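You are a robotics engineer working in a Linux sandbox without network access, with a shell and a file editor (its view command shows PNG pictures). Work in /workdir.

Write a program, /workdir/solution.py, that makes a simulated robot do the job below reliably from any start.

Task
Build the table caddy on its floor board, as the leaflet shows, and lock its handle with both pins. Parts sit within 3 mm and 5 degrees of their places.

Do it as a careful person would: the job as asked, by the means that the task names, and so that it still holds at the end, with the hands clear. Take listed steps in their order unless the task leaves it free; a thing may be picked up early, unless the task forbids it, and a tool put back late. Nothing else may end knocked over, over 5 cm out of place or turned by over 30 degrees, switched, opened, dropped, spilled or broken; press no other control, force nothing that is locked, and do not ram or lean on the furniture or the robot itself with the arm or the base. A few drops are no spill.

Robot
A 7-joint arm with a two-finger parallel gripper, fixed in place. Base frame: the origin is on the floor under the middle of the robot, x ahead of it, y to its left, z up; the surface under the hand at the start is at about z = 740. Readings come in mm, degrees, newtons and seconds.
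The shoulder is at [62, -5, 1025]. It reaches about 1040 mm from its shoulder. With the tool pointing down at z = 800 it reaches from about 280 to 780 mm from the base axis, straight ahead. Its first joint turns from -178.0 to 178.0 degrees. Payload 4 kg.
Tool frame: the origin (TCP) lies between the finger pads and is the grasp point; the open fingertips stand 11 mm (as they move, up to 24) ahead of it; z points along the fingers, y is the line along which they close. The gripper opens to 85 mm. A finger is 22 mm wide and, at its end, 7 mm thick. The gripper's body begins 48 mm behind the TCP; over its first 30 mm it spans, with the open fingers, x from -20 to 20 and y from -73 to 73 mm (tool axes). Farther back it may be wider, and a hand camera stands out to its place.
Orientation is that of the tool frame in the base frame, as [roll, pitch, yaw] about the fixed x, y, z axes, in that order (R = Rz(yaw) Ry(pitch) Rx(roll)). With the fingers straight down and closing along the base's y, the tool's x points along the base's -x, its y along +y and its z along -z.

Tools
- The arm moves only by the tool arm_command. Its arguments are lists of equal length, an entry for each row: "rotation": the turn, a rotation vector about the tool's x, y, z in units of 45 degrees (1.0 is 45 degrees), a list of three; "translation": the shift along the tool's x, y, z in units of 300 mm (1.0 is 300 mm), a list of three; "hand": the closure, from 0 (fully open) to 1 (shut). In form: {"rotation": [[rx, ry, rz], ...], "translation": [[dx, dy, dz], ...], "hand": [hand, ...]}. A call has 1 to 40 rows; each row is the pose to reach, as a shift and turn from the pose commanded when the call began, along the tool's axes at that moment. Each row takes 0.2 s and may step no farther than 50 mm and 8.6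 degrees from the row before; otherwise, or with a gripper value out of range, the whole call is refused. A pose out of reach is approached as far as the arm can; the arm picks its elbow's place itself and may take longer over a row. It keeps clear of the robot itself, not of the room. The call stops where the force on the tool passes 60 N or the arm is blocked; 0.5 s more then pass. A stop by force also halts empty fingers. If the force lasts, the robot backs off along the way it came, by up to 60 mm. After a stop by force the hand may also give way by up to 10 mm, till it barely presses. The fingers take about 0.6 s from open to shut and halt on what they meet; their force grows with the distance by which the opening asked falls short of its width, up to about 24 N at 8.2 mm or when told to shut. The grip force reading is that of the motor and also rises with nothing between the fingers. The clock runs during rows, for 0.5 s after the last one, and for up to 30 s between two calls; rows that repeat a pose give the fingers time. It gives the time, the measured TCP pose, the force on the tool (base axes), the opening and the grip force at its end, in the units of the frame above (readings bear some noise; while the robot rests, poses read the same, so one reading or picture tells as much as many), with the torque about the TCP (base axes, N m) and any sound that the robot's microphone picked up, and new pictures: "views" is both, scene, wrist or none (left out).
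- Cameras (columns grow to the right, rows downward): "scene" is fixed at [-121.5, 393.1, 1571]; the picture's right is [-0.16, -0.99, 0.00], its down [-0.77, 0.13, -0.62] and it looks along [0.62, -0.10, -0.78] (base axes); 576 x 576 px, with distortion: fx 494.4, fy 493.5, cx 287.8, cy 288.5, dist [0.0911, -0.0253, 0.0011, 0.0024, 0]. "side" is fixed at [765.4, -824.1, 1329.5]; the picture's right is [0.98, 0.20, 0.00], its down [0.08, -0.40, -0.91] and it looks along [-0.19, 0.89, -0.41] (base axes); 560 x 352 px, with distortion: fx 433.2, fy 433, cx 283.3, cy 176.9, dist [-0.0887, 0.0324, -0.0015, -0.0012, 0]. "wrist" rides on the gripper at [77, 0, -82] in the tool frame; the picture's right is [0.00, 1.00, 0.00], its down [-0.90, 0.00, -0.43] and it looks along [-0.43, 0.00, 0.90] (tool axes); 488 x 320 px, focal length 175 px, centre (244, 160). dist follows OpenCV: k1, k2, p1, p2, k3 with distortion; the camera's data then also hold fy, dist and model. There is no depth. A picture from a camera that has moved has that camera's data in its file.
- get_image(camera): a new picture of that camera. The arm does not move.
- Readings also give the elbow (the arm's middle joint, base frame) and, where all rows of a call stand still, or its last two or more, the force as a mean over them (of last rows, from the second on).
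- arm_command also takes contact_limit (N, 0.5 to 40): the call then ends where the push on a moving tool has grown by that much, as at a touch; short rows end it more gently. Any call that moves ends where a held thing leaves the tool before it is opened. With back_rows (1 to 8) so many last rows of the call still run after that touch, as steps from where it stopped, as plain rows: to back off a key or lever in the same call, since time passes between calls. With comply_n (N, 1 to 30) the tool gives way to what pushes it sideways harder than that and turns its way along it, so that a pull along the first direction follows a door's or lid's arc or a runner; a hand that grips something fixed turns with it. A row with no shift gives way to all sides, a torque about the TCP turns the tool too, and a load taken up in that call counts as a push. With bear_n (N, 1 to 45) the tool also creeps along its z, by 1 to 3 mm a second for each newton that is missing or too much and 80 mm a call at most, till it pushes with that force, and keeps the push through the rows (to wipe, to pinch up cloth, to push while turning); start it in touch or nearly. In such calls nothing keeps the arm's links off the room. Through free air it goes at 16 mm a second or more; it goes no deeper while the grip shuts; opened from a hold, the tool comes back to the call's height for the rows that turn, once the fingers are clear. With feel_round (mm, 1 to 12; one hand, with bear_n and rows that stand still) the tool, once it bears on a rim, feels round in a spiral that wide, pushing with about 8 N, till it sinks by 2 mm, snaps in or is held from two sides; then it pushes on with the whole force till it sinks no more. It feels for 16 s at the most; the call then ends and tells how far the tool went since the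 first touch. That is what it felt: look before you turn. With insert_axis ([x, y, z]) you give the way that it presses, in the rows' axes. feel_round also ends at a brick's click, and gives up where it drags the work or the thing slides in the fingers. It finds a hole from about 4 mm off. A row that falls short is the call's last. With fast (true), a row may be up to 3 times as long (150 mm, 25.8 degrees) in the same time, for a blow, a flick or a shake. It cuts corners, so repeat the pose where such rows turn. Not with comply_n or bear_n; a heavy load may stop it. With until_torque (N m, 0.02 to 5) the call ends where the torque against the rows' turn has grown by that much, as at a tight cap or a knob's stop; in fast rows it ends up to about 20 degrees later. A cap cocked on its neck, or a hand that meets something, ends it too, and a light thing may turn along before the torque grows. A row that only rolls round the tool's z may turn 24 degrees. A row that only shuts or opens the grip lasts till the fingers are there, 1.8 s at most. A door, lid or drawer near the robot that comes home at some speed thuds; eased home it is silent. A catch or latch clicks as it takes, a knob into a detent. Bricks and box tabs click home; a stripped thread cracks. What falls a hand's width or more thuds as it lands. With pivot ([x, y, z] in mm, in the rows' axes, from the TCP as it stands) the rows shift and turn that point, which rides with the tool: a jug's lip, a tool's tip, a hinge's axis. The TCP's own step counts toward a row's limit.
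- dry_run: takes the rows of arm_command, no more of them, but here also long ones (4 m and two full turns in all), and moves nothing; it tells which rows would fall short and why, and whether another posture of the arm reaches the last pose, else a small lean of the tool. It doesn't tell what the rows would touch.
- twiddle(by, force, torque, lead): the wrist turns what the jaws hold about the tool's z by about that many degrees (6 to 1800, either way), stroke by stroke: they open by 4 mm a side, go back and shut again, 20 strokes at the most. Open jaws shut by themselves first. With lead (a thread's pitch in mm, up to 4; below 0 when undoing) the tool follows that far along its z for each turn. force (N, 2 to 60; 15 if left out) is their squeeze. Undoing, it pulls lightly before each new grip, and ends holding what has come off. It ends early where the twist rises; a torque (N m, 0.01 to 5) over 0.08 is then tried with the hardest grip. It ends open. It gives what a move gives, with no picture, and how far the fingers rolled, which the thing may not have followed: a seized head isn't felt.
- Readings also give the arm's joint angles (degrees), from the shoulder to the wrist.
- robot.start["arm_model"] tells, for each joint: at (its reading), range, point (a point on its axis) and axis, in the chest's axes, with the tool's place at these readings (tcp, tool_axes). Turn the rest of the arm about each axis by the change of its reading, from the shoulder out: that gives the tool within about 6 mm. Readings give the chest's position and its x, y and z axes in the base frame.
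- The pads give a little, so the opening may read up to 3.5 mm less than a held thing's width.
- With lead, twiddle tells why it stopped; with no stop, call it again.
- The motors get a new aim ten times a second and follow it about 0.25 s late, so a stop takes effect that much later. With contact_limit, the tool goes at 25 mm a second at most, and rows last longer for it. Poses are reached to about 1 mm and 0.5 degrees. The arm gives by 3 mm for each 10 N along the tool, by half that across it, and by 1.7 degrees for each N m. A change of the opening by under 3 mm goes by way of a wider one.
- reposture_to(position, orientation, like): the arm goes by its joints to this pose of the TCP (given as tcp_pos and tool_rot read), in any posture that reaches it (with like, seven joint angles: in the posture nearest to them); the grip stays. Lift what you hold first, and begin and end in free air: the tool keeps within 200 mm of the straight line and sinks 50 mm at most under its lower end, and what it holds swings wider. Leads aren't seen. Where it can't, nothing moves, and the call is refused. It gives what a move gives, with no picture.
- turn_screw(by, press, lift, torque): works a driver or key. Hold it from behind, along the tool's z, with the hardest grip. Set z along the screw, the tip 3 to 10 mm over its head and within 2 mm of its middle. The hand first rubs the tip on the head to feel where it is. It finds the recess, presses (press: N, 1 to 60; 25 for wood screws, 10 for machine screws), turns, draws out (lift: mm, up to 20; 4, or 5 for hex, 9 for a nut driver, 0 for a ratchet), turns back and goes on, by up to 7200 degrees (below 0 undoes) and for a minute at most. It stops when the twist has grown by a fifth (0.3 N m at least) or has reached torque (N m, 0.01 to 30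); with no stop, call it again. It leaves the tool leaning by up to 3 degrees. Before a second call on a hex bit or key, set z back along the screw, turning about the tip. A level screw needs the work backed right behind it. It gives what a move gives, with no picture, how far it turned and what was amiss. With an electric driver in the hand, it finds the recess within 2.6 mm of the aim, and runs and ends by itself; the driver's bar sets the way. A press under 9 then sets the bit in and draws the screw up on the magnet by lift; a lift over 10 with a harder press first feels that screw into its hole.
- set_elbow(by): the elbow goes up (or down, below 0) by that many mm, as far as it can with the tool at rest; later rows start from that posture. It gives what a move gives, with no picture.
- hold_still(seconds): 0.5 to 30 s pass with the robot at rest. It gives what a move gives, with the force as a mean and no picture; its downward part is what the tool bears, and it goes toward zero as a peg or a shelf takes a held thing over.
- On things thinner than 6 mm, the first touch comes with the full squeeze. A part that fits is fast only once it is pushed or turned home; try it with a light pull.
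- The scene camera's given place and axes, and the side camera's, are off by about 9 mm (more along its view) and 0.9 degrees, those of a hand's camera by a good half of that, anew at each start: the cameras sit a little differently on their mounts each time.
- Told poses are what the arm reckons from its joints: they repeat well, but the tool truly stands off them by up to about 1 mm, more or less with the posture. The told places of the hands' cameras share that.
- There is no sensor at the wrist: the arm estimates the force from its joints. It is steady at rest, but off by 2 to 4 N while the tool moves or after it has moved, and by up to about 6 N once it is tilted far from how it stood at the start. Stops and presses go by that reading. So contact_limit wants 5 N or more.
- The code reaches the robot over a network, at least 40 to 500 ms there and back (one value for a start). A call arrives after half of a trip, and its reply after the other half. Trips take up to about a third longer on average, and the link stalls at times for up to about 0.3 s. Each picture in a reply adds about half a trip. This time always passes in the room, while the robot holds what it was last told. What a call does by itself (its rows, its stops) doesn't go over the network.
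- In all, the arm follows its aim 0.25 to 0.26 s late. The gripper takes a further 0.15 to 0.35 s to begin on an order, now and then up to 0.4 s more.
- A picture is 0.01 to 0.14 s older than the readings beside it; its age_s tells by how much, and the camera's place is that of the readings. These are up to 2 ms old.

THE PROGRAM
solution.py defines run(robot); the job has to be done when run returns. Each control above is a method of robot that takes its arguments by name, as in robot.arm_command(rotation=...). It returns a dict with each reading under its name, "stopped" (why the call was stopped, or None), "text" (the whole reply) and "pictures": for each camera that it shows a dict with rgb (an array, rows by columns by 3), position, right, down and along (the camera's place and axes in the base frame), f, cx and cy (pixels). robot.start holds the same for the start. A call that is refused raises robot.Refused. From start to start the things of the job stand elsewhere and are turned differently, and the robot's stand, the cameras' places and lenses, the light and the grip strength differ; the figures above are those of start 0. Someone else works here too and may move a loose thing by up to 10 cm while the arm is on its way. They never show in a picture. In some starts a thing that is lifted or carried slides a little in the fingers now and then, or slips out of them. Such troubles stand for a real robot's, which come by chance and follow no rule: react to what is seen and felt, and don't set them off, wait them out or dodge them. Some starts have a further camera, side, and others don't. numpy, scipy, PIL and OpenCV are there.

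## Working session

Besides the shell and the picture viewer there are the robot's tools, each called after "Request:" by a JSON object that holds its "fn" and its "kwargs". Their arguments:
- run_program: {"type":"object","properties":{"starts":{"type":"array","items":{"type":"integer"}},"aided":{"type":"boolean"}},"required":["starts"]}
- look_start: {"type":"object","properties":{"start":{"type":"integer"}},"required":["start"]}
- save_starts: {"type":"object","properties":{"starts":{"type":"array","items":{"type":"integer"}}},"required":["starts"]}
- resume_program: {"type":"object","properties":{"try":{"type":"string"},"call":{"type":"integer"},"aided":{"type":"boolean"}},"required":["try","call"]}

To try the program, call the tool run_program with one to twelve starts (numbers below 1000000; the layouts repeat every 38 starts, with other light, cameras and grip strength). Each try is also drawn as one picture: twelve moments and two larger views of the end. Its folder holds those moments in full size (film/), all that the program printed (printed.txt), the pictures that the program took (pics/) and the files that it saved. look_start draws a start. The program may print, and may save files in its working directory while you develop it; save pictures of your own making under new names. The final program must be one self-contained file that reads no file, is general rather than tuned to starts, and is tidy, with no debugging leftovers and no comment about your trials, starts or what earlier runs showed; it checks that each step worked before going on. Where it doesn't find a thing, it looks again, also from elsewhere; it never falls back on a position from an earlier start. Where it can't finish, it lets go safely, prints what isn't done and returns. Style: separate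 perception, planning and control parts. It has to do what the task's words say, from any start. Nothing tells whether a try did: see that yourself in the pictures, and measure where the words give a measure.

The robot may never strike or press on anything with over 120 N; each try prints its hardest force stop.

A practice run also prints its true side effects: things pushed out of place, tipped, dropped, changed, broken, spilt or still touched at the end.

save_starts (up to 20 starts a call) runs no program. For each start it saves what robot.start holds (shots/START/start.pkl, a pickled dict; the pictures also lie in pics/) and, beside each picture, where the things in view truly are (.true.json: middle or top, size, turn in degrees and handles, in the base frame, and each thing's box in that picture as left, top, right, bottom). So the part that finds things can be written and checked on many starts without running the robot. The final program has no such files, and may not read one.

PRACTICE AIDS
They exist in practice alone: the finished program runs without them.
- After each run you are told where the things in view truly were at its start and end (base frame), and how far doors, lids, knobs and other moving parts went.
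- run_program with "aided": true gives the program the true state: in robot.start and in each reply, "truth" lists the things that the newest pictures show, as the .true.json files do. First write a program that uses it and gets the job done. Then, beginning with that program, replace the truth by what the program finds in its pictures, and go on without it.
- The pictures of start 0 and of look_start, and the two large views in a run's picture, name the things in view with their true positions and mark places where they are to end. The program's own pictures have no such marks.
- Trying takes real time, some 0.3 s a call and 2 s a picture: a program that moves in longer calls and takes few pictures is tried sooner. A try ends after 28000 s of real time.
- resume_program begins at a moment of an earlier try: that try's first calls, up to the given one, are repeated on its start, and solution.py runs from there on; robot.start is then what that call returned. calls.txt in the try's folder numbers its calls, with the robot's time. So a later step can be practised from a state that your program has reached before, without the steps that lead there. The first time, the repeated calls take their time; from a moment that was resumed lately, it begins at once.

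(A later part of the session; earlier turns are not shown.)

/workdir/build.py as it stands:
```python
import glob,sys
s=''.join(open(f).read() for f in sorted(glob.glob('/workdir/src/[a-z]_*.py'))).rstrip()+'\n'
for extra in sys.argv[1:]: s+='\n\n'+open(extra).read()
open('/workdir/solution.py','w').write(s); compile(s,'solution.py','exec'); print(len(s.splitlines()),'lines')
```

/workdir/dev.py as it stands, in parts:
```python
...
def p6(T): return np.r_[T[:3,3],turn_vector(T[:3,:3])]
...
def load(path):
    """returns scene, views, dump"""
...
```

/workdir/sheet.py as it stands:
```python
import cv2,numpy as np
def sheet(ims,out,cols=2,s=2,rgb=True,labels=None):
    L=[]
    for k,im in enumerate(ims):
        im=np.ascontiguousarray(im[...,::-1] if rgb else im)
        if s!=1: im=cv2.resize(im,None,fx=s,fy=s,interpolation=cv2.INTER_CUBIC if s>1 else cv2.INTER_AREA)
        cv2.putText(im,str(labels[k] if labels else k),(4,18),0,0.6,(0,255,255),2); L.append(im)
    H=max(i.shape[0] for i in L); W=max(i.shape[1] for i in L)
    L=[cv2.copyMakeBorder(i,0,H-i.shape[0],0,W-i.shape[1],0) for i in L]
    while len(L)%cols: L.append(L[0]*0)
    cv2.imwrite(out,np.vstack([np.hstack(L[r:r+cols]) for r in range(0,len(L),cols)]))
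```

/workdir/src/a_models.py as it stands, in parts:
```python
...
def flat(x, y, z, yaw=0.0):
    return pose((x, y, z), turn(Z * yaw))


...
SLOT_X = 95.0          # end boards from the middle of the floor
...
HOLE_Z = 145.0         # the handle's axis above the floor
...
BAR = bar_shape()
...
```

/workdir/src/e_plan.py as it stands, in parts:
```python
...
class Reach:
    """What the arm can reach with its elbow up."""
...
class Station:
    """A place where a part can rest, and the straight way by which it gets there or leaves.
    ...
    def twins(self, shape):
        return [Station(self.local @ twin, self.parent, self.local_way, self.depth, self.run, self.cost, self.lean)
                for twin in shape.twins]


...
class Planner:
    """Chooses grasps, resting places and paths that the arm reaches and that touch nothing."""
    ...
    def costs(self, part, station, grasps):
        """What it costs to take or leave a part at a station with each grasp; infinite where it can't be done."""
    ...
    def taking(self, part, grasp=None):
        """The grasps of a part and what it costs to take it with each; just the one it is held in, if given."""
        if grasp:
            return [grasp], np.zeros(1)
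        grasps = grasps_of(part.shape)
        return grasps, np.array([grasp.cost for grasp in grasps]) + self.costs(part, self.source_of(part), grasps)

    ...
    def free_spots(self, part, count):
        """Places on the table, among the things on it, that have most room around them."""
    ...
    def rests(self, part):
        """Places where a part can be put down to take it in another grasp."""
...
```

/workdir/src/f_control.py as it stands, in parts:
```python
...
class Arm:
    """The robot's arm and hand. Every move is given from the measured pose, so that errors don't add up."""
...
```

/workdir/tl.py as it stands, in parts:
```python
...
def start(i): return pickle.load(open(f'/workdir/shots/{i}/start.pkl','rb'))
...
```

```bash
cd /workdir && cat src/g_job.py x_debug.py dev.py ed.py lg.sh tl.py; ls runs
```

```text
# ======================================================================================
# The job
# ======================================================================================

STEPS = {END_BOARD: "both end boards", RAIL: "both side rails", DIVIDER: "the divider", BAR: "the handle bar",
         PIN: "both pins"}
MOST_SETBACKS = 25
MOST_MOVES = 60


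class Job(Worker):
    """The leaflet's steps, in their order."""

    def __init__(self, robot):
        super().__init__(robot)
        self.first_views = [self.view(name, picture) for name, picture in robot.start["pictures"].items()]
        self.centrings = 0

    # ---- finding things

    def survey(self):
        """Finds everything on the table and corrects the cameras' places."""
        scene, arm = self.scene, self.arm
        camera = next(view for view in self.first_views if view.name == "scene").pose
        spot = apply(camera, Z * (TABLE_Z - camera[2, 3]) / camera[2, 2])
        seed = flat(0, 0, TABLE_Z - FLOOR.low[2])
        spot = propose(self.first_views, scene.usual, [(FLOOR, np.eye(4))], seed, spot, 450, Boxes.join([]), 1)[0][1][:3, 3]
        arm.glide(shifted(arm.pose, max(0, LOOKOUT_Z - arm.pose[2, 3]) * Z), step=30)
        self.straighten_arm()
        side = np.sign(arm.joints[6])
        for scale in (1.0, 0.8, 1.15):
            views = []
            for swing, roll, inward in ((0, 150, 0.9), (-8, 70, 1), (8, -70, 1)):
                views += self.look_from_above(apply(flat(0, 0, 0, swing * side), spot) * inward * scale, roll * side)
            if scene.align_cameras(views, spot):
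                break
            side = -side
        else:
            raise GiveUp("the floor board is nowhere to be seen")
        for body in (scene.kits["end kit"], scene.leaflet, scene.kits["rail kit"], scene.bar):
            if not scene.find(body, views, scene.floor.middle(), 520):
                body.put(scene.floor.pose)
                self.seek(body, views)
            scene.calibrate(views)
        for roll in (-140, -50, 45, 140):
            with contextlib.suppress(Trouble):
                self.travel(self.lookout(scene.floor.middle(), 900, roll * side))
                views += self.look(["wrist"])
        scene.calibrate(views)

    def straighten_arm(self):
        """Brings the arm into the elbow-up posture that the planner reckons with."""
        joints = self.arm.joints
        if joints[1] < 0 or abs(joints[4]) > 45:
            azimuth = self.reach.azimuth(self.arm.pose[:3, 3])
            self.arm.call("reposture_to", position=self.arm.pose[:3, 3].tolist(), orientation=[180, 0, azimuth + 120],
                          like=[azimuth, 20, 0, 80, 0, 80, 120])

    # ---- what is done and what is not

    def sitter(self, shape, parent, local):
        """The part that sits in a seat, if any."""
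        for part in self.scene.parts.values():
            if part.shape is shape and part.parent is parent:
                gaps = [gap(part.local @ twin, local) for twin in shape.twins]
                if any(distance < 3 and angle < 5 for distance, angle in gaps):
                    return part
        return None

    def open_seats(self, shape):
        return [seat for seat in self.scene.seats(shape) if not self.sitter(shape, *seat)]

    def spare(self, shape):
        seated = [self.sitter(shape, *seat) for seat in self.scene.seats(shape)]
        return [part for part in self.scene.parts.values() if part.shape is shape and part not in seated]

    def undone(self):
        return [shape for shape in STEPS if self.open_seats(shape)]

    # ---- the steps

    def fetch(self, parts, goals):
        """Gets one of the parts into the hand. Returns the station that it is to be brought to."""
        move = self.planner.next_move([self.held] if self.held else parts, goals, self.grasp if self.held else None)
        if move is None:
            raise Trouble(f"no way to bring the {parts[0].name} to its place")
        if not self.held:
            self.take(*move[:2])
        return move[2]

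    def fit_part(self, shape):
        """Puts an end board, a slat or a pin in from above. A pin leans away from the end board till it is past it."""
        goals = [[Station(local, parent, depth=SEAT_DEPTH[shape], lean=Y * 5 * np.sign(local[0, 3]) * (shape is PIN))]
                 for parent, local in self.open_seats(shape)]
        self.put(self.fetch(self.spare(shape), goals))

    def start_handle(self):
        """Pushes the bar through one end board till it is balanced there."""
        floor, bar = self.scene.floor, self.scene.bar
        entries = [Station(flat(side * (3 - SLOT_X), 0, HOLE_Z), floor, side * X, depth=134) for side in (1, -1)]
        station = self.fetch([bar], [entries])
        if station.parent is not floor:
            return self.put(station)
        self.hover(station)
        self.enter_hole(station)
        self.slide(station)
        self.let_go(station)

    def finish_handle(self):
        """Takes the bar between the end boards and pushes it through the other one, or just to the middle."""
        floor, bar = self.scene.floor, self.scene.bar
        offset, begin = bar.local[0, 3], Station(bar.local, floor)
        level = min((SEATS[BAR][0] @ twin for twin in BAR.twins), key=lambda seat: gap(seat, bar.local)[1])
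        home = Station(level, floor, -np.sign(offset) * X, depth=36, run=abs(offset))
        grasp = self.planner.cheapest(bar, *self.planner.taking(bar), [home])[1]
        if grasp is None:
            raise Trouble("no way to push the handle bar through")
        self.take(bar, grasp)
        try:
            if abs(offset) > 25:
                self.enter_hole(home)
            else:
                self.centrings += 1
                self.measure_hold(home, self.look())
        except Trouble:
            if self.held:
                self.ease_to(self.carrying(begin.pose))
                self.let_go(begin)
            raise
        self.slide(home)
        self.scene.follow_up(floor, self.look())
        self.rock(home)
        self.let_go(home)

    def next_step(self):
        """Does the next move that the leaflet asks for. Returns False if there is none."""
        bar, undone = self.scene.bar, self.undone()
        if not undone:
            return False
        off_centre = undone[0] is PIN and len(self.open_seats(PIN)) == 2 and abs(bar.local[0, 3]) > 1.3
        if self.held and self.held.shape is not undone[0]:
            self.set_down()
        elif off_centre and not self.held and self.centrings < 2:
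            self.finish_handle()
        elif undone[0] is not BAR:
            self.fit_part(undone[0])
        elif bar.parent is self.scene.floor:
            self.finish_handle()
        else:
            self.start_handle()
        return True

    def inspect(self):
        """Checks each part of the caddy from above, with the hand well clear."""
        floor, side = self.scene.floor, np.sign(self.arm.joints[6])
        views = self.look_from_above(floor.middle(), 80 * side) + self.look_from_above(floor.middle(), -80 * side)
        for part in self.scene.parts.values():
            if not self.scene.confirmed(views, [part]) or part.shape is END_BOARD:
                self.check_on(part, views)

    def recover(self, trouble):
        """Finds again whatever has moved or is lost, and gets the hand out into the open."""
        scene = self.scene
        lost = [body for body in (scene.floor, *scene.parts.values()) if body not in scene.things()]
        if isinstance(trouble, Moved) and trouble.body not in lost:
            lost.append(trouble.body)
        for body in lost:
            self.seek(body)

    def build(self):
        trouble, setbacks = None, 0
        for _ in range(MOST_MOVES):
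            try:
                if trouble:
                    self.recover(trouble)
                    trouble = None
                if not self.next_step():
                    self.inspect()
                    if not self.undone():
                        return
            except Trouble as setback:
                trouble, setbacks = setback, setbacks + 1
                self.planner.failures.append(self.aim)
                if setbacks > MOST_SETBACKS:
                    break
        raise GiveUp(str(trouble or "the parts do not stay in their places"))

    def set_down(self):
        """Puts the held part into a holder or onto the table."""
        rest = self.planner.cheapest(self.held, [self.grasp], np.zeros(1), self.planner.rests(self.held))[2]
        if rest is None:
            raise Trouble(f"no place to set the {self.held.name} down")
        self.put(rest)

    def stand_down(self):
        """Sets down whatever is held and takes the hand away."""
        with contextlib.suppress(Trouble):
            if self.held:
                self.set_down()
        with contextlib.suppress(Trouble):
            if self.held:
                self.feel_to(shifted(self.arm.pose, (TABLE_Z - self.arm.pose[2, 3]) * Z), 6.0)
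                self.let_go(Station(self.held.pose))
        with contextlib.suppress(Trouble):
            self.travel(self.lookout(self.arm.pose[:3, 3], LOOKOUT_Z, 0))


def run(robot):
    job = Job(robot)
    try:
        job.survey()
        job.build()
        print("The caddy is built and its handle is locked with both pins.")
    except (GiveUp, Trouble) as reason:
        job.stand_down()
        print(f"Stopped: {reason}. Not fitted: {', '.join(STEPS[shape] for shape in job.undone()) or 'nothing'}.")
import pickle, time, traceback, sys
np.set_printoptions(suppress=True,precision=2,linewidth=200)
_LOG=open('log.txt','w'); _D={'n':0,'truth':None,'t':0,'calls':0,'pics':0}
def _p(*a): print(f"[{_D['calls']:3d} {_D['t']:5.0f}]",*a,file=_LOG,flush=True)
def _p6(T): return np.r_[T[:3,3],turn_vector(T[:3,:3])]
class _Robot:
    def __init__(s,r): s.r=r; s.start=r.start; s.Refused=r.Refused
    def __getattr__(s,k):
        f=getattr(s.r,k)
        def g(**kw):
            rep=f(**kw); _D['calls']+=1; _D['t']=rep.get('time',_D['t']) or _D['t']
            if rep.get('truth'): _D['truth']=rep['truth']
            if k!='get_image':
                _D['last']=rep
                snd=[l for l in rep['text'].splitlines() if 'sound' in l.lower() or 'heard' in l.lower()]
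                if rep.get('stopped') or snd or k=='set_elbow' or (k=='arm_command' and 'contact_limit' in kw): _p('   ',k,len(kw.get('hand',[])),np.array(rep['tcp_pos']),'F',np.array(rep['force']),'w',rep['width'],(rep.get('stopped') or '')[:45],np.array(rep['joint angles']) if k=='set_elbow' else '',snd or '')
            return rep
        return g
_NAMES={END_BOARD:'end board',RAIL:'side rail',DIVIDER:'short divider',BAR:'handle bar',PIN:'locking pin',FLOOR:'caddy floor'}
def _err(b):
    c=[t for t in _D['truth'] or [] if t['name']==_NAMES.get(b.shape)]
    if not c: return ''
    t=min(c,key=lambda t:np.linalg.norm(t['centre']-b.middle())); return f"err {np.round(b.middle()-t['centre'],1)} tilt {t['tilt']}"
def _overlay(views,bodies,scene,tag):
    ims=[]
    for v in views[:3]:
        S=EdgeSamples(v,bodies,solids_of(scene.things())); s=2 if v.name=='wrist' else 4
        im=cv2.resize(v.rgb,None,fx=s,fy=s,interpolation=cv2.INTER_CUBIC)
        if S.count:
            off,con=S.measure(1.5)
            for p,o,c in zip(S.pixels,off,con):
                q=(p+0.5)*s-0.5; cv2.circle(im,(int(q[0]*16),int(q[1]*16)),12,(0,255,0) if abs(o)<0.7 and c>0.04 else (255,0,255),-1,cv2.LINE_AA,4)
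        if v.name!='wrist':
            c=np.clip(v.project(bodies[-1].middle())[0],80,v.size-80).astype(int); im=im[(c[1]-80)*s:(c[1]+80)*s,(c[0]-70)*s:(c[0]+70)*s]
        ims.append(cv2.copyMakeBorder(im,0,max(0,640-im.shape[0]),0,0,0)[:640])
    cv2.imwrite(f"o{_D['calls']:03d}_{tag}.jpg",np.hstack(ims)[...,::-1],[1,88])
def _state(scene):
    B=[scene.hand,scene.grip,scene.floor,scene.leaflet,*scene.kits.values(),*scene.parts.values()]
    return dict(bodies={b.name:(b.local.copy(),b.parent.name if b.parent else None,b in scene.placed) for b in B},anchors={b.name:b.anchor for b in B},mounts={n:m.local.copy() for n,m in scene.mounts.items()},usual=scene.usual)
def _dump(scene,views,tag,extra):
    vs=[dict(name=v.name,png=cv2.imencode('.png',v.rgb)[1],told=v.told,focal=v.focal,centre=v.centre,dist=v.distortion,boxes=(v.robot_boxes.centre,v.robot_boxes.half,v.robot_boxes.axes)) for v in views]
    pickle.dump(dict(state=_state(scene),views=vs,truth=_D['truth'],extra=extra),open(f"d{_D['calls']:03d}_{tag}.pkl",'wb'))
def _wrap(cls,name,pre=None,post=None):
    f=getattr(cls,name)
    def g(self,*a,**k):
        x=pre(self,*a,**k) if pre else None
        r=f(self,*a,**k)
        if post: post(self,x,r,*a,**k)
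        return r
    setattr(cls,name,g)
def _sup(s,views,bodies): return ' '.join(f'{v.name[:2]}{a:.2f}/{n}' for v in views[:3] for a,n in [s.support([v],bodies)])
def _pre_up(s,b,views,*a,**k): _dump(s,views,'up',b.name); return b.pose
def _post_up(s,x,r,b,views,*a,**k):
    _p('follow_up',b.name,r,'moved',_p6(inverse(x)@b.pose),f'barx {s.bar.local[0,3]:.1f}' if s.bar.parent is s.floor else '',_sup(s,views,[b]),_err(b)); _overlay(views,s.family(b.lineage()[-1])[:-1]+[s.family(b.lineage()[-1])[-1]],s,'up')
def _pre_hold(s,b,views,*a,**k): _dump(s,views,'hold',b.name)
def _post_hold(s,x,r,b,views,*a,**k): _p('hold',b.name,r,'slid',_p6(s.in_hand(b)@inverse(_D['anchor'])),_sup(s,views,[b]),_err(b)); _overlay(views,[b],s,'hold')
_wrap(Scene,'follow_up',_pre_up,_post_up); _wrap(Scene,'follow_hold',_pre_hold,_post_hold)
_wrap(Scene,'find',lambda s,b,views,*a,**k:_dump(s,views,'find',(b.name,a)) if _D['calls']>40 else None,lambda s,x,r,b,views,*a,**k:_p('find',b.name,r,_p6(b.pose),f'{s.support(views,[b])[0]:.2f}',_err(b)))
def _desc(s,g,part): return f'w{g.width:.0f} tip{np.round(apply(g.tool,Z*fingertip(g.width)))} tilt{np.degrees(np.arccos(min(1,-(part@g.tool)[2,2]))):.0f}'
_wrap(Worker,'take',lambda s,part,g:_p('TAKE',part.name,_desc(s,g,part.pose)),lambda s,x,r,*a:(_D.update(anchor=s.held.anchor),_p('  taken w',s.arm.width,np.array(s.arm.joints))))
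_wrap(Worker,'put',lambda s,st:_p('PUT',st.parent and st.parent.name,_p6(st.local),_desc(s,s.grasp,st.pose)))
_wrap(Worker,'enter_hole',lambda s,st:_p('ENTER',_p6(st.local),_desc(s,s.grasp,st.pose)))
_wrap(Worker,'seek',lambda s,b,*a:_p('SEEK',b.name,b.middle()))
_wrap(Job,'inspect',lambda s:_p('INSPECT'),lambda s,x,r:_p('  ',{n:np.round(_p6(p.local),1).tolist() for n,p in s.scene.parts.items()}))
_wrap(Worker,'push_in',None,lambda s,x,r,st,*a:_p('  pushed: short',round(r,1),'off',_p6(inverse(st.pose)@s.held.pose),np.array(s.arm.joints)))
_ti=Trouble.__init__
def _tinit(s,*a): Exception.__init__(s,*a); _p('TROUBLE',*a); _D.setdefault('tr',[]).append(f"{_D['calls']}:{a[0][4:40]}")
Trouble.__init__=_tinit
_run=run
def run(robot):
    t=time.process_time()
    try: _run(_Robot(robot))
    except Exception: _p(traceback.format_exc()); print(traceback.format_exc()[-300:])
    _p('cpu',time.process_time()-t); print('troubles:',len(_D.get('tr',[])),list(dict.fromkeys(_D.get('tr',[])))[:4],'t',_D['t'])
import glob,pickle,sys,time
exec(''.join(open(f).read() for f in sorted(glob.glob('/workdir/src/[a-z]_*.py'))))
from tl import start,truth
from sheet import sheet
np.set_printoptions(suppress=True,precision=2,linewidth=170)
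CAM_IN_TOOL=None
def tool_of(r): return pose(r['tcp_pos'],Rotation.from_euler('xyz',r['tool_rot'],degrees=True).as_matrix())
def overlay(view,bodies,everything=None,s=3,crop=None,meas=False):
    im=cv2.resize(view.rgb,None,fx=s,fy=s,interpolation=cv2.INTER_CUBIC)
    S=EdgeSamples(view,bodies,solids_of(everything or bodies))
    if S.count:
        off,con=S.measure(1.5)
        for p,o,c in zip(S.pixels,off,con):
            q=(p+0.5)*s-0.5
            cv2.circle(im,(int(round(q[0]*16)),int(round(q[1]*16))),10,(0,255,0) if abs(o)<0.6 and c>0.04 else (255,0,255),-1,cv2.LINE_AA,4)
        if crop=='auto':
            lo=np.maximum(S.pixels.min(0)-12,0).astype(int); hi=(S.pixels.max(0)+12).astype(int); crop=(lo[0],lo[1],hi[0],hi[1])
    if crop is not None and crop!='auto': im=im[crop[1]*s:crop[3]*s,crop[0]*s:crop[2]*s]
    return im
def p6(T): return np.r_[T[:3,3],turn_vector(T[:3,:3])]
def true_bodies(i):
    t=truth(i); B={}
    f=t['caddy floor'][0]; B['floor']=Body('floor',FLOOR,flat(*f['centre'][:2],756,f['yaw']))
    e=t['end board']; d=t['short divider'][0]; mid=np.mean([x['centre'] for x in e],0); 
    for yaw in (d['yaw'],d['yaw']+180):
        K=flat(*d['centre'][:2],749,yaw)@flat(30,85,0)
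        if np.linalg.norm(apply(K,(-27.5,45,0))[:2]-mid[:2])<30: B['end kit']=Body('end kit',END_KIT,K)
    r=t['side rail']; mid=np.mean([x['centre'] for x in r],0); yaw=wrap(2*(r[0]['yaw']-90+45))/2-45
    B['rail kit']=Body('rail kit',RAIL_KIT,flat(*mid[:2],749,yaw)@flat(-44,0,0))
    for n,(sh,k,loc) in PARTS.items(): B[n]=Body(n,sh,loc.copy(),B[k])
    if 'handle bar' in t:
        b=t['handle bar'][0]; B['bar']=Body('bar',BAR,flat(*b['centre'],b['yaw']))
    return B

def load(path):
    """returns scene, views, dump"""
    d=pickle.load(open(path,'rb')); st=d['state']
    hand=Body('hand',None); sc=Scene({'pictures':st['mounts']},hand); sc.usual=st['usual']
    B={b.name:b for b in [sc.hand,sc.grip,sc.floor,sc.leaflet,*sc.kits.values(),*sc.parts.values()]}
    for n,(loc,par,pl) in st['bodies'].items():
        B[n].local=loc.copy(); B[n].parent=B[par] if par else None
        if pl: sc.placed.add(B[n])
        B[n].anchor=st.get('anchors',{}).get(n,B[n].local)
    for n,m in st['mounts'].items(): sc.mounts[n].local=m.copy()
    views=[]
    for v in d['views']:
        T=v['told']
        pic=dict(rgb=cv2.imdecode(v['png'],1),right=T[:3,0],down=T[:3,1],along=T[:3,2],position=T[:3,3],f=v['focal'][0],fy=v['focal'][1],cx=v['centre'][0]+0.5,cy=v['centre'][1]+0.5,dist=v['dist'])
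        views.append(View(v['name'],pic,sc.mounts[v['name']],Boxes(*v['boxes'])))
    sc.B=B
    return sc,views,d
def rectify(view,frame,z,xr,yr,s=6):
    xs=np.arange(xr[0],xr[1],1/s); ys=np.arange(yr[1],yr[0],-1/s)
    g=np.stack(np.meshgrid(xs,ys),-1); P=apply(frame,np.dstack([g,np.full(g.shape[:2],z)]))
    px=view.project(P)[0].astype(np.float32)
    return cv2.remap(view.rgb,px,None,cv2.INTER_CUBIC)
def sub(path,old,new,count=1):
    path={'A':'src/a_models.py','B':'src/b_fit.py','C':'src/c_find.py','D':'src/d_scene.py','E':'src/e_plan.py','F':'src/f_control.py','G':'src/g_job.py'}.get(path,path)
    s=open(path).read(); assert s.count(old)>=1,(path,old); open(path,'w').write(s.replace(old,new,count))
def between(path,a,b,new):
    path={'A':'src/a_models.py','B':'src/b_fit.py','C':'src/c_find.py','D':'src/d_scene.py','E':'src/e_plan.py','F':'src/f_control.py','G':'src/g_job.py'}.get(path,path)
    s=open(path).read(); i=s.index(a); j=s.index(b,i); open(path,'w').write(s[:i]+new+s[j:])
#!/bin/bash
# lg.sh run [from] [to]
awk -v a=${2:-0} -v b=${3:-99999} '{n=substr($0,2,index($0,"]")-2); split(n,x," "); if (substr($0,1,1)!="[" || (x[1]>=a && x[1]<=b)) print}' runs/$1/log.txt | grep -v "arm_command.*w [0-9.]* *$" | grep -v set_elbow | sed 's/  */ /g; s/\[ /[/g; s/stopped in row//; s/: the force on the tool.*/ touch/' | awk '!s[$0]++' | cut -c1-160
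import json,pickle,glob,numpy as np
def start(i): return pickle.load(open(f'/workdir/shots/{i}/start.pkl','rb'))
def truth(i):
    T={}
    for f in glob.glob(f'/workdir/shots/{i}/pics/*.true.json'):
        for t in json.load(open(f))['things']:
            T[(t['name'],tuple(t['centre']))]=t
    R={}
    for k in sorted(T): R.setdefault(k[0],[]).append(T[k])
    return R
003_start0
004_start24
005_start2
006_start16
006_start19
006_start21
006_start22
006_start26
006_start3
006_start30
006_start33
006_start34
006_start37
006_start5
006_start8
007_start0
008_start0
009_start0
009_start2
009_start24
010_start0
010_start1
010_start2
010_start24
010_start3
010_start4
```

```bash
cd /workdir && ./lg.sh 010_start2 | tail -30; echo ======; ./lg.sh 010_start3 | tail -22; echo =====; ./lg.sh 010_start1 90 | head -50
```

```text
[170 310] TAKE side rail 2 w8 tip[20. 0. -8.] tilt0
[175 316] follow_up side rail 2 True moved [-0.61 -0.25 0.2 0.15 -0.07 -0.01] wr1.00/198 sc0.90/78 err [-0. -0.4 1.1] tilt 0
[182 330] taken w 7.9 [40. 44.8 11.3 89.7 -10.9 47. 20.5]
[182 330] PUT floor board [0. 42. 42. 0. 0. 180.] w8 tip[20. 0. -8.] tilt1
[186 335] hold side rail 2 True slid [0.08 0.53 0.45 -0.1 0.09 -0.35] wr0.98/143 sc0.92/48 err [-0.2 -0.4 1. ] tilt 1
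[186 335] follow_up floor board True moved [-0.09 -9.63 -0.5 -0.58 0. 4.77] wr0.81/42 sc0.95/97 err [0.2 -0.5 0.4] tilt 0
[186 335] TROUBLE the floor board has shifted
[186 335] PUT floor board [0. 42. 42. 0. 0. 180.] w8 tip[20. 0. -8.] tilt0
[190 340] hold side rail 2 True slid [1.04 0.1 3.24 -0.18 -0.02 -0.24] wr0.97/142 sc0.90/47 err [0.2 0.3 -2. ] tilt 0
[190 340] follow_up floor board True moved [-0.12 -0.34 -0.34 0.01 -0.02 0.09] wr1.00/49 sc0.97/97 err [0.1 -0.2 0.1] tilt 0
[194 344] hold side rail 2 True slid [0.64 0.37 -0.05 -0.13 0.11 -0.25] wr0.99/144 sc0.97/44 err [0.6 -0.5 1.1] tilt 0
[194 344] follow_up floor board True moved [-0.17 0.08 0.2 0.02 -0.01 -0.03] wr0.98/49 sc0.96/97 err [0.3 -0.1 0.3] tilt 0
[198 349] hold side rail 2 True slid [-0.03 0.4 0.13 -0.13 0.08 -0.23] wr0.97/143 sc0.90/43 err [0.6 -0.7 1.5] tilt 0
[198 349] follow_up floor board True moved [0.27 0.18 -0.02 0.01 -0.01 0.02] wr0.98/50 sc0.96/97 err [0.2 -0.4 0.2] tilt 0
[205 362] arm_command 5 [468. 395.6 814.6] F [0. 1.7 3.3] w 7.9  5 touch
[205 362] pushed: short 0.8 off [0.67 -0.2 0.85 -0.27 0.01 -0.07] [51.1 48.4 13.2 77.4 -11.7 55.9 3.2]
[210 368] follow_up side rail 2 True moved [0.53 -0.39 0.19 -0.28 0.01 -0.12] wr0.99/190 sc0.95/47 err [0.3 -1. 0.5] tilt 0
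[210 368] TAKE divider w8 tip[0. 0. -3.] tilt0
[215 378] follow_up divider True moved [-0.77 -0.14 0.66 0.24 0.06 -0.17] wr1.00/119 sc0.90/21 err [0.1 -1. 0.5] tilt 0
[222 393] taken w 7.9 [75.4 42.7 -9.7 86.9 8.8 50.8 42.6]
[222 393] PUT floor board [0. 0. 42. 0. 0. 90.] w8 tip[0. 0. -3.] tilt0
[226 399] hold divider True slid [-0.11 -0.59 0.32 0.09 0.19 -0.24] wr0.98/68 sc0.77/22 err [-0.3 -0.7 0.1] tilt 0
[226 399] follow_up floor board True moved [-0.09 -0.07 0.23 -0.07 -0.05 0.03] wr0.94/83 sc0.96/77 err [0.4 -0.4 0.6] tilt 0
[230 404] hold divider True slid [0.05 -0.56 0.11 0.05 0.14 -0.29] wr0.98/68 sc0.94/22 err [-0.1 -0.3 -0.1] tilt 0
[230 404] follow_up floor board True moved [-0.08 -0.11 -0.02 -0.05 0.01 0. ] wr0.92/92 sc0.95/77 err [0.4 -0.3 0.6] tilt 0
[237 418] arm_command 5 [426.6 414.1 819.2] F [1.8 0.2 3.1] w 7.9  5 touch
[237 418] pushed: short -0.3 off [0.67 0.04 -0.28 0. 0.02 -0.02] [43.9 46.3 -8.1 81. 7.5 53.2 74.6]
[242 424] follow_up divider True moved [0.59 -0.32 -0.09 0.05 -0.01 -0.04] wr1.00/116 sc0.93/27 err [-0.5 -1. 0.5] tilt 0
[242 424] TROUBLE no way to bring the handle bar to its place
[243 458] cpu 559.885628321
======
[130 214] follow_up side rail 2 True moved [-0.28 0.56 -0.06 0.22 0.01 0.01] wr0.99/150 sc1.00/48 err [-0.2 0.4 -0.5] tilt 0
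[135 223] taken w 8.1 [12.4 53. 1.5 64.3 -1.4 62.8 43.1]
[135 223] PUT floor board [0. -42. 42. 0. 0. 0.] w8 tip[-20. 0. -8.] tilt0
[139 230] hold side rail 2 True slid [0.72 0.13 0.19 -0.1 0.08 -0.03] wr0.99/120 sc0.88/44 err [-0.8 0.6 -0.2] tilt 0
[139 230] follow_up floor board True moved [-0.17 0.23 0.1 0.02 -0.02 0.02] wr1.00/17 sc1.00/83 err [-0.4 0.2 -0.5] tilt 0
[143 233] hold side rail 2 True slid [0.36 0.08 0.41 -0.02 0.03 -0.04] wr1.00/123 sc0.93/44 err [-0. 1.1 -1. ] tilt 0
[143 233] follow_up floor board True moved [0.36 -0.04 0.15 0. -0.02 -0.05] wr0.70/60 sc1.00/83 err [-0.6 0.5 -0.3] tilt 0
[150 244] pushed: short -0.4 off [-0.28 -0.22 -0.43 -0.15 0.02 0.17] [40.6 55.8 -14.1 62.2 13.1 63.4 78.9]
[155 249] follow_up side rail 2 True moved [0.07 -0.31 0.04 -0.2 0.03 0.18] wr1.00/147 sc0.98/47 err [0.1 0.7 -0.4] tilt 0
[155 249] TAKE divider w8 tip[0. 0. -3.] tilt0
[160 257] follow_up divider True moved [-0.47 0.48 0.17 0.3 -0.03 -0.13] wr0.99/78 sc0.96/28 err [-0.3 1.5 -0.5] tilt 0
[167 269] taken w 8.1 [74.6 44. -19.6 86.8 17.5 52. 46.2]
[167 269] PUT floor board [0. 0. 42. 0. 0. 90.] w8 tip[0. 0. -3.] tilt0
[171 275] hold divider True slid [-0.56 -0.45 -0.53 0.23 -0.07 -0.24] wr0.94/53 sc0.96/39 err [-0.1 0.5 -0.4] tilt 0
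[171 275] follow_up floor board True moved [-0.51 -0.01 -0.06 -0.02 -0.04 -0. ] wr0.95/84 sc0.96/80 err [-0.2 0.2 -0.4] tilt 0
[175 279] hold divider True slid [-0.39 -0.53 -0.66 0.28 0.17 -0.22] wr0.96/55 sc0.97/39 err [-0.4 0.4 -0.4] tilt 0
[175 279] follow_up floor board True moved [0. 0.08 0. -0.02 -0. -0. ] wr0.90/91 sc0.95/78 err [-0.2 0.2 -0.4] tilt 0
[182 290] arm_command 5 [441.8 440.3 818.5] F [1.3 0.6 3. ] w 8.1  5 touch
[182 290] pushed: short 0.3 off [-0.72 0.04 0.32 0.08 0.31 0.24] [52.5 49.3 6.6 73.7 -5.5 57.3 -1.7]
[187 294] follow_up divider True moved [-0.14 -0.26 0.3 -0.19 0.01 0.04] wr1.00/111 sc1.00/30 err [-0.2 0.5 -0.1] tilt 0
[187 294] TROUBLE no way to bring the handle bar to its place
[188 327] cpu 619.7778351679999
=====
[91 171] arm_command 7 [399.9 466.3 897.2] F [-1. -1.3 0.4] w 12.2  7 touch
[91 171] pushed: short 0.0 off [-0.16 -0.32 0.04 -0.09 0.15 -0.12] [55.7 38.3 25.7 92.4 -55.9 55.7 -76. ]
[96 177] follow_up end board 1 True moved [-0.25 0.91 0.54 -0.09 -0.09 -0.07] wr0.94/94 sc0.95/81 err [-0.9 -0.8 -0.3] tilt 0
[96 177] TAKE side rail 1 w8 tip[-20. 0. -8.] tilt0
[101 186] follow_up side rail 1 True moved [-0.49 0.23 0.43 0.16 0.02 -0. ] wr1.00/145 sc0.97/67 err [-1.4 -0.4 0. ] tilt 0
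[108 199] taken w 8.0 [32.2 55.5 14.5 59.9 -13.4 66.3 28.5]
[108 199] PUT floor board [0. 42. 42. 0. 0. 0.] w8 tip[-20. 0. -8.] tilt0
[109 202] arm_command 24 [570.2 360.4 1003.3] F [-1.2 1. -0.9] w 0.0  13: the held thing left the to ['heard: thud']
[111 206] TROUBLE the side rail 1 is not where it was
[111 206] SEEK side rail 1 [586.18 372.76 986.91]
[121 216] find side rail 1 True [649.43 280.47 759.54 103.64 44.75 33.73] 0.74 err [-2.6 0.5 -2.5] tilt 124
[121 216] TAKE side rail 2 w8 tip[-20. 0. -8.] tilt0
[128 235] follow_up side rail 2 True moved [-0.51 0.5 0.21 0.14 -0.02 -0.02] wr1.00/129 sc0.91/67 err [-1.8 -0.2 0.2] tilt 0
[135 248] taken w 8.0 [29.7 59.4 22.2 52.9 -20. 71.1 -144.3]
[135 248] PUT floor board [0. 42. 42. 0. 0. 0.] w8 tip[-20. 0. -8.] tilt0
[141 263] hold side rail 2 True slid [-1.55 -0.37 3.14 0.05 2.88 -0.17] wr1.00/101 sc1.00/28 err [-1.2 -1.1 0.1] tilt 3
[141 263] follow_up floor board True moved [-0. -0.7 -0.07 0. -0.01 0.22] wr0.96/90 sc0.90/61 err [-1.3 -0.9 -0.3] tilt 0
[145 267] hold side rail 2 True slid [-1.45 -0.27 3.11 -0.04 2.78 -0.23] wr1.00/100 sc0.97/29 err [-1.3 -1. 0.5] tilt 1
[145 267] follow_up floor board True moved [-0.25 0.01 -0.1 0.06 0.02 -0.09] wr0.96/101 sc0.90/59 err [-1.5 -0.9 -0.4] tilt 0
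[152 278] arm_command 5 [456.9 531.4 816.5] F [0.7 -2.4 1.4] w 8.0  5 touch
[152 278] pushed: short 0.7 off [0.45 0.51 0.69 0.12 -0.14 -0.29] [44.6 61.2 -25.2 52.6 25.6 68.3 129.2]
[157 283] follow_up side rail 2 True moved [-0.26 0.09 0.01 -0.24 -0.03 -0.12] wr0.99/129 sc0.97/38 err [-1.5 -0.6 -0.3] tilt 0
[157 283] TROUBLE no way to bring the side rail 1 to its place
[158 321] cpu 144.894726338
```

```bash
cd /workdir && ./lg.sh 010_start4 270 | head -70; ls runs/010_start3 | tail -12
```

```text
[270 432] follow_up handle bar True moved [0.56 -0.16 -0.26 0.2 0.05 0.02] barx 2.0 wr1.00/104 sc0.96/67 err [-0.9 -1.1 -0.2] tilt 0
[276 442] taken w 16.0 [56.3 37.6 2.3 77.6 -1.5 64.7 -15. ]
[279 443] hold handle bar True slid [0. 0.27 0.3 -0.05 0.06 0.19] wr1.00/58 sc0.94/49 err [-0.7 -1.3 -0.3] tilt 0
[283 446] follow_up floor board True moved [0.25 -0.17 -0.36 -0.04 -0.01 0.03] wr0.00/0 sc0.86/85 err [-0.4 -1.1 -0.3] tilt 0
[292 468] follow_up handle bar True moved [-0.29 -0.24 0.12 -0.24 0.02 0.03] barx -0.4 wr1.00/104 sc0.94/68 err [-0.4 -1.5 -0.2] tilt 0
[292 468] TAKE pin 2 w16 tip[0. 8. 20.] tilt0
[297 476] follow_up pin 2 True moved [-1.01 0.36 0.08 0.44 -0.17 -0.46] barx -0.4 wr0.74/19 sc1.00/11 err [-0.9 -1.4 -0.2] tilt 0
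[304 489] taken w 16.0 [89.6 46.4 24.3 73.5 -19.5 63.7 -122.9]
[304 489] PUT handle bar [106. 0. 8. 0. 0. 90.] w16 tip[0. 8. 20.] tilt0
[306 496] TROUBLE the arm did not get through (out of reach)
[306 496] PUT handle bar [106. 0. 8. 0. 0. 90.] w16 tip[0. 8. 20.] tilt0
[308 499] TROUBLE the arm did not get through (out of reach)
[308 499] PUT handle bar [106. 0. 8. 0. 0. 90.] w16 tip[0. 8. 20.] tilt0
[310 502] TROUBLE the arm did not get through (out of reach)
[310 502] PUT handle bar [106. 0. 8. 0. 0. 90.] w16 tip[0. 8. 20.] tilt0
[312 504] TROUBLE the arm did not get through (out of reach)
[312 504] PUT handle bar [-106. 0. 8. 0. 0. 90.] w16 tip[0. 8. 20.] tilt0
[316 509] hold pin 2 True slid [-0.48 -0.03 0.48 0.01 -0.97 -0.01] wr1.00/30 sc0.88/8 err [-0.8 -1.4 -1. ] tilt 5
[316 509] follow_up handle bar True moved [-0.07 0.09 -0.4 0.3 -0.01 0.01] barx -0.2 wr0.97/72 sc0.94/73 err [-0.5 -1.5 -0.6] tilt 0
[320 513] hold pin 2 True slid [-0.55 0.29 0.56 -0.15 -0.85 0. ] wr0.86/28 sc0.75/8 err [-0.9 -1.8 -1.2] tilt 6
[320 513] follow_up handle bar True moved [-0.19 -0.14 0.03 0.25 0.06 -0.09] barx -0.4 wr0.99/69 sc0.93/72 err [-0.6 -1.7 -0.6] tilt 0
[327 523] arm_command 5 [297.5 386. 951.8] F [1.8 -1.4 0.5] w 16.0  5 touch
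[327 523] pushed: short -1.1 off [-0.12 -1.22 -1.08 -0.21 -0.02 0.04] [85.8 27.4 41. 95.1 -20. 64.2 -0.7]
[332 528] follow_up pin 2 True moved [0.34 0.02 -0.43 -0.76 0.4 0.04] barx 0.0 wr1.00/13 sc0.94/16 err [-0.7 -1.6 -0.9] tilt 0
[332 528] TAKE pin 1 w8 tip[-4. 0. 20.] tilt1
[338 539] follow_up pin 1 True moved [-0.3 -0.32 0.15 -1.14 -0.51 -0.34] barx 0.0 wr0.90/20 sc1.00/15 err [-0.5 -1.4 -0.1] tilt 0
[345 552] taken w 7.4 [82.9 38.3 -1.3 86.6 1.7 55.2 126. ]
[345 552] PUT handle bar [106. 0. 8. 0. 0. 90.] w8 tip[-4. 0. 20.] tilt0
[348 563] TROUBLE the arm did not get through (out of reach)
[348 563] PUT handle bar [106. 0. 8. 0. 0. 90.] w8 tip[-4. 0. 20.] tilt0
[350 565] TROUBLE the arm did not get through (out of reach)
[350 565] PUT handle bar [106. 0. 8. 0. 0. 90.] w8 tip[-4. 0. 20.] tilt0
[352 568] TROUBLE the arm did not get through (out of reach)
[352 568] PUT handle bar [106. 0. 8. 0. 0. 90.] w8 tip[-4. 0. 20.] tilt0
[354 570] TROUBLE the arm did not get through (out of reach)
[354 570] PUT end kit [70. -60. 26. 0. 0. 90.] w8 tip[-4. 0. 20.] tilt0
[359 585] hold pin 1 True slid [-0.35 0.09 -2.47 -0.07 0.29 -0.01] wr1.00/8 sc1.00/8 err [-1.4 -1.4 2.4] tilt 1
[359 585] follow_up end kit True moved [-0.05 0.47 0.22 0.03 0.02 0.03] barx 0.0 wr0.94/222 sc0.89/254 
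[363 588] hold pin 1 True slid [-0.74 0.07 1.16 0.03 -0.77 0. ] wr0.90/10 sc1.00/7 err [0.2 -0.7 -1.1] tilt 0
[363 588] follow_up end kit True moved [-0.1 0.16 -0.48 0.01 -0.02 0.02] barx 0.0 wr0.90/167 sc0.86/247 
[367 592] hold pin 1 True slid [-0.7 -0.05 0.64 0.04 -0.24 -0.01] wr0.80/10 sc1.00/7 err [-0.9 -1.2 -0.4] tilt 1
[367 592] follow_up end kit True moved [0.19 -0.26 0.27 0.02 -0.02 0.01] barx 0.0 wr0.90/161 sc0.85/247 
[373 601] arm_command 6 [119.8 513.9 819. ] F [-1. 0. -0.8] w 7.4  6 touch
[373 601] pushed: short -0.6 off [0.06 -0.16 -0.61 0.27 -0.19 -0.21] [84.4 41.9 2.3 89.7 -2.5 48.2 130. ]
[378 606] follow_up pin 1 True moved [-0.08 0.05 0.04 -0.77 -0.6 -0.34] barx 0.0 wr0.95/20 sc1.00/13 err [-0.2 -1.2 -0.2] tilt 0
[378 606] TAKE pin 1 w8 tip[-4. 0. 20.] tilt1
[385 618] follow_up pin 1 True moved [-0.25 -0.61 0.16 0.49 0.43 0.27] barx 0.0 wr1.00/20 sc1.00/14 err [-0. -1.8 -0. ] tilt 0
[392 630] taken w 7.4 [97.1 39.3 23. 87.4 -17.1 57. -38.5]
[392 630] PUT handle bar [106. 0. 8. 0. 0. 90.] w8 tip[-4. 0. 20.] tilt0
[394 641] TROUBLE the arm did not get through (out of reach)
[394 641] PUT handle bar [106. 0. 8. 0. 0. 90.] w8 tip[-4. 0. 20.] tilt0
[396 649] TROUBLE the arm did not get through (out of reach)
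[396 649] PUT handle bar [106. 0. 8. 0. 0. 90.] w8 tip[-4. 0. 20.] tilt0
[398 651] TROUBLE the arm did not get through (out of reach)
[398 651] PUT handle bar [106. 0. 8. 0. 0. 90.] w8 tip[-4. 0. 20.] tilt0
[400 653] TROUBLE the arm did not get through (out of reach)
[400 653] TROUBLE no way to bring the pin 1 to its place
[400 653] PUT end kit [70. -60. 26. 0. 0. 90.] w8 tip[-4. 0. 20.] tilt0
[404 689] hold pin 1 True slid [-0.49 0.05 -0.07 -0.1 -0.3 0. ] wr0.94/17 sc1.00/9 err [-1.3 -1.8 -0.6] tilt 0
[404 689] follow_up end kit True moved [-0.16 -0.53 0.31 0.02 0.01 -0.04] barx 0.0 wr0.94/235 sc0.86/254 
[408 692] hold pin 1 True slid [0.27 0.12 0.17 -0.16 0.88 -0.01] wr0.95/20 sc1.00/7 err [-0.2 -1.3 -0.3] tilt 0
[408 692] follow_up end kit True moved [-0.09 0.17 -0.11 -0.01 0. 0. ] barx 0.0 wr0.97/246 sc0.84/248 
[412 696] hold pin 1 True slid [-0.51 0.14 0.88 -0.1 -0.51 0.02] wr0.82/17 sc0.78/9 err [-1.3 -1.9 -0.8] tilt 1
[412 696] follow_up end kit True moved [0.31 0.12 -0. -0.01 0.01 -0. ] barx 0.0 wr0.95/243 sc0.84/246 
[416 698] hold pin 1 True slid [0.22 -0. 0.12 -0.19 0.24 -0.02] wr0.76/21 sc1.00/7 err [-0.8 -1.1 -0.4] tilt 0
[416 698] follow_up end kit True moved [-0.32 -0.23 -0.04 0. 0. 0.01] barx 0.0 wr0.95/241 sc0.84/248 
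[422 708] arm_command 5 [120.2 513.8 820.1] F [1.3 -1.4 -0.6] w 7.4  5 touch
[422 708] pushed: short -0.1 off [-0.29 -0.42 -0.1 0.06 0.3 -0.21] [80.8 42.3 -3. 89. 1.6 49. -53.1]
[427 713] follow_up pin 1 True moved [-0.48 -0.39 -0.04 0.62 0.1 0.27] barx 0.0 wr1.00/18 sc1.00/15 err [-0.6 -1.2 -0.1] tilt 0
[428 716] cpu 110.671979239
o143_hold.jpg
o143_up.jpg
o155_up.jpg
o160_up.jpg
o171_hold.jpg
o171_up.jpg
o175_hold.jpg
o175_up.jpg
o187_up.jpg
pics
printed.txt
solution.py
```

```bash
cd /workdir && sed -n '303,312p' runs/010_start4/calls.txt | cut -c1-300; awk '/^\[30[4-9]/' runs/010_start4/log.txt | cut -c1-200; ls runs/010_start4 | grep -v -E '^(d|o)[0-9]'
```

```text
303 486.2 s arm_command
304 488.9 s arm_command
305 494.6 s arm_command
306 496.3 s arm_command
307 497.7 s arm_command
308 499.4 s arm_command
309 500.4 s arm_command
310 501.5 s arm_command
311 502.5 s arm_command
312 503.6 s arm_command
[304   489]   taken w 16.0 [  89.6   46.4   24.3   73.5  -19.5   63.7 -122.9]
[304   489] PUT handle bar [106.   0.   8.   0.   0.  90.] w16 tip[ 0.  8. 20.] tilt0
[306   496] TROUBLE the arm did not get through (out of reach)
[306   496] PUT handle bar [106.   0.   8.   0.   0.  90.] w16 tip[ 0.  8. 20.] tilt0
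[308   499] TROUBLE the arm did not get through (out of reach)
[308   499] PUT handle bar [106.   0.   8.   0.   0.  90.] w16 tip[ 0.  8. 20.] tilt0
calls.txt
film
film.png
log.txt
pics
printed.txt
solution.py
```

```bash
cd /workdir && cat > t15.py <<'E'
from dev import *
def mk(run,call,tag='up'):
    sc,views,d=load(f'runs/{run}/d{call:03d}_{tag}.pkl')
    i=int(run.split('start')[1])%38
    pl=Planner(sc,Reach(start(i))); return sc,views,d,pl
if __name__=='__main__':
  for run,call in (('010_start2',242),('010_start3',187)):
    sc,views,d,pl=mk(run,call)
    print(run,'floor',p6(sc.floor.pose),'bar',p6(sc.bar.pose),'leaflet',p6(sc.leaflet.pose))
    bar,floor=sc.bar,sc.floor
    g,c=pl.taking(bar); print('take feasible',np.isfinite(c).sum(),'of',len(g))
    entries = [Station(flat(side * (3 - SLOT_X), 0, HOLE_Z), floor, side * X, depth=134) for side in (1, -1)]
    for e in entries:
        for t in e.twins(BAR):
            cc=pl.costs(bar,t,g); print('  entry',p6(t.pose),np.isfinite(cc).sum(),np.isfinite(cc+c).sum())
    print('rests',len(pl.rests(bar)),pl.free_spots(bar,3))
E
python t15.py
```

```text
010_start2 floor [ 425.42  414.7   756.61    0.04    0.08 -140.99] bar [517.85 154.49 756.52  -1.37  -0.85  59.81] leaflet [585.54 483.26 741.5   -0.01   0.08 -44.14]
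take feasible 0 of 960
  entry [ 496.89  472.43  901.69    0.04    0.08 -140.99] 0 0
  entry [496.89 472.43 901.69 -60.09 169.64   0.1 ] 0 0
  entry [ 496.89  472.43  901.69 -169.61  -60.07   -0.05] 0 0
  entry [496.89 472.43 901.69   0.07  -0.03  39.01] 0 0
  entry [ 353.91  356.62  901.53    0.04    0.08 -140.99] 83 0
  entry [353.91 356.62 901.53 -60.09 169.64   0.1 ] 83 0
  entry [ 353.91  356.62  901.53 -169.61  -60.07   -0.05] 83 0
  entry [353.91 356.62 901.53   0.07  -0.03  39.01] 83 0
rests 72 [(array([554.9 , 190.04]), np.float64(749.0566145309242)), (array([490.48,  91.58]), np.float64(749.0566145309242)), (array([642.84,  92.4 ]), np.float64(749.0566145309242))]
010_start3 floor [440.77 440.17 755.58   0.12   0.1  133.59] bar [325.98 297.03 747.44   1.14   1.85 109.11] leaflet [538.06 510.7  742.83  -0.07   0.   -46.14]
take feasible 0 of 960
  entry [504.51 373.62 900.49   0.12   0.1  133.59] 91 0
  entry [ 504.51  373.62  900.49  -70.89 -165.35    0.12] 91 0
  entry [504.51 373.62 900.49 165.36 -70.89  -0.15] 91 0
  entry [504.51 373.62 900.49  -0.08   0.1  -46.41] 91 0
  entry [377.64 506.9  900.67   0.12   0.1  133.59] 63 0
  entry [ 377.64  506.9   900.67  -70.89 -165.35    0.12] 63 0
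  entry [377.64 506.9  900.67 165.36 -70.89  -0.15] 63 0
  entry [377.64 506.9  900.67  -0.08   0.1  -46.41] 63 0
rests 76 [(array([266.96, 318.69]), np.float64(740.0)), (array([507.  , 145.24]), np.float64(748.4517874669104)), (array([621.12, 182.32]), np.float64(748.4517874669104))]
```

```bash
cd /workdir && cat > x_probe.py <<'E'
def run(robot):
    np.set_printoptions(suppress=True,precision=1,linewidth=200)
    s=robot.start
    print(s['text'][:900]); 
    arm=Arm(robot)
    print(arm.pose, arm.joints, arm.elbow)
    m=s.get('arm_model'); print(m)
E
python build.py x_probe.py; python - <<'E'
import sys; sys.path.insert(0,'/workdir')
from dev import *
r=Reach(start(4)); print(vars(r)); print(start(4)['arm_model'])
E
```

```text
1869 lines
{'shoulder': array([  60.1,   -0.1, 1024.9]), 'upper_arm': np.float64(420.8120007794454), 'forearm': np.float64(314.46273229112535), 'hand': np.float64(309.50021001608394)}
{'at': [23.55, 16.87, -18.9, 92.9, 5.67, 71.21, 136.45], 'range': [[-175.0, 175.0], [-126.0, 126.0], [-175.0, 175.0], [2.0, 145.0], [-175.0, 175.0], [-117.0, 117.0], [-175.0, 175.0]], 'point': [[60.0, 0.0, -128.4], [62.1, -4.9, 0.0], [120.7, 13.6, 201.3], [172.4, 42.7, 403.3], [311.2, 183.4, 336.6], [383.8, 252.5, 302.4], [383.5, 252.7, 135.0]], 'axis': [[0.0, 0.0, 1.0], [-0.3995, 0.9167, 0.0], [-0.266, -0.1159, -0.957], [-0.6621, 0.7435, 0.094], [-0.6862, -0.6519, 0.3226], [-0.6887, 0.7251, 0.0004], [0.0006, 0.0001, 1.0]], 'slides': [False, False, False, False, False, False, False], 'tcp': [383.5, 252.7, -7.1], 'tool_axes': [[-1.0, 0.0005, 0.0006], [0.0005, 1.0, -0.0001], [-0.0006, -0.0001, -1.0]]}
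```

Request:
{"fn": "resume_program", "kwargs": {"try": "010_start4", "call": 306, "aided": true}}

```text
start 4: the program ran to its end; ended at 496 s after 0 calls; force stops 0; side effects: caddy pin is still touched; picture: runs/011_start4/film.png
truly, at the start (base frame, mm): caddy floor middle [386.0, 458.0, 748.0], turned -141.0 degrees; end board middle [147.0, 684.0, 845.0], turned 31.0 degrees; side rail middle [599.0, 185.0, 767.0], turned 64.0 degrees; end board middle [181.0, 628.0, 845.0], turned 31.0 degrees; side rail middle [651.0, 159.0, 767.0], turned 64.0 degrees; short divider middle [51.0, 591.0, 767.0], turned -59.0 degrees; handle bar middle [395.0, 299.0, 748.0], turned 36.0 degrees; locking pin middle [125.0, 518.0, 779.0], turned -59.0 degrees; locking pin middle [193.0, 560.0, 779.0], turned -59.0 degrees; parts board middle [585.0, 191.0, 750.0], turned -26.0 degrees
truly, at the end (base frame, mm): caddy floor middle [386.0, 458.0, 748.0], turned -141.0 degrees; end board middle [312.0, 399.0, 834.0], turned 129.0 degrees; side rail middle [413.0, 425.0, 798.0], turned 39.0 degrees; end board middle [460.0, 517.0, 834.0], turned 129.0 degrees; side rail middle [360.0, 491.0, 798.0], turned 39.0 degrees; short divider middle [386.0, 458.0, 798.0], turned 129.0 degrees; handle bar middle [386.0, 458.0, 901.0], turned -141.0 degrees; locking pin middle [124.0, 518.0, 779.0], turned -59.0 degrees; locking pin middle [457.0, 525.0, 961.0], turned 34.0 degrees; caddy leaflet middle [558.0, 630.0, 873.0], turned -44.0 degrees; parts board middle [139.0, 609.0, 757.0], turned -59.0 degrees; parts board middle [585.0, 191.0, 750.0], turned -26.0 degrees
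time: 496.1
tcp_pos: [453.2, 522.1, 1000.5]
tool_rot: [179.3, 4.5, 34.1]
force: [0.4, -1.2, -0.4]
wrist_torque: [0.01, 0.12, 0.14]
width: 16.0
grip_force: 34.9
joint angles: [53.2, 66.0, 32.7, 2.0, -33.1, 116.9, -18.3]
elbow: [296.1, 305.0, 1192.9]
out of reach, approached as far as the arm can: row 3 (row 3: joint 4, 6 at its end (1 is at the shoulder); short by 8.0 mm and 2.0 degrees)
joints allow a turn about the tool's z of: [160.0, -190.0]
chest position: [0.1, -0.1, 1024.9]
chest axes: [[1.0, 0.0, 0.0], [0.0, 1.0, 0.0], [0.0, 0.0, 1.0]]
[[   0.8    0.6   -0.1  453.2]
 [   0.6   -0.8   -0.1  522.1]
 [  -0.1    0.    -1.  1000.5]
 [   0.     0.     0.     1. ]] [53.2, 66.0, 32.7, 2.0, -33.1, 116.9, -18.3] [ 296.1  305.  1192.9]
{'at': [23.55, 16.87, -18.9, 92.9, 5.67, 71.21, 136.45], 'range': [[-175.0, 175.0], [-126.0, 126.0], [-175.0, 175.0], [2.0, 145.0], [-175.0, 175.0], [-117.0, 117.0], [-175.0, 175.0]], 'point': [[60.0, 0.0, -128.4], [62.1, -4.9, 0.0], [120.7, 13.6, 201.3], [172.4, 42.7, 403.3], [311.2, 183.4, 336.6], [383.8, 252.5, 302.4], [383.5, 252.7, 135.0]], 'axis': [[0.0, 0.0, 1.0], [-0.3995, 0.9167, 0.0], [-0.266, -0.1159, -0.957], [-0.6621, 0.7435, 0.094], [-0.6862, -0.6519, 0.3226], [-0.6887, 0.7251, 0.0004], [0.0006, 0.0001, 1.0]], 'slides': [False, False, False, False, False, False, False], 'tcp': [383.5, 252.7, -7.1], 'tool_axes': [[-1.0, 0.0005, 0.0006], [0.0005, 1.0, -0.0001], [-0.0006, -0.0001, -1.0]]}
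```

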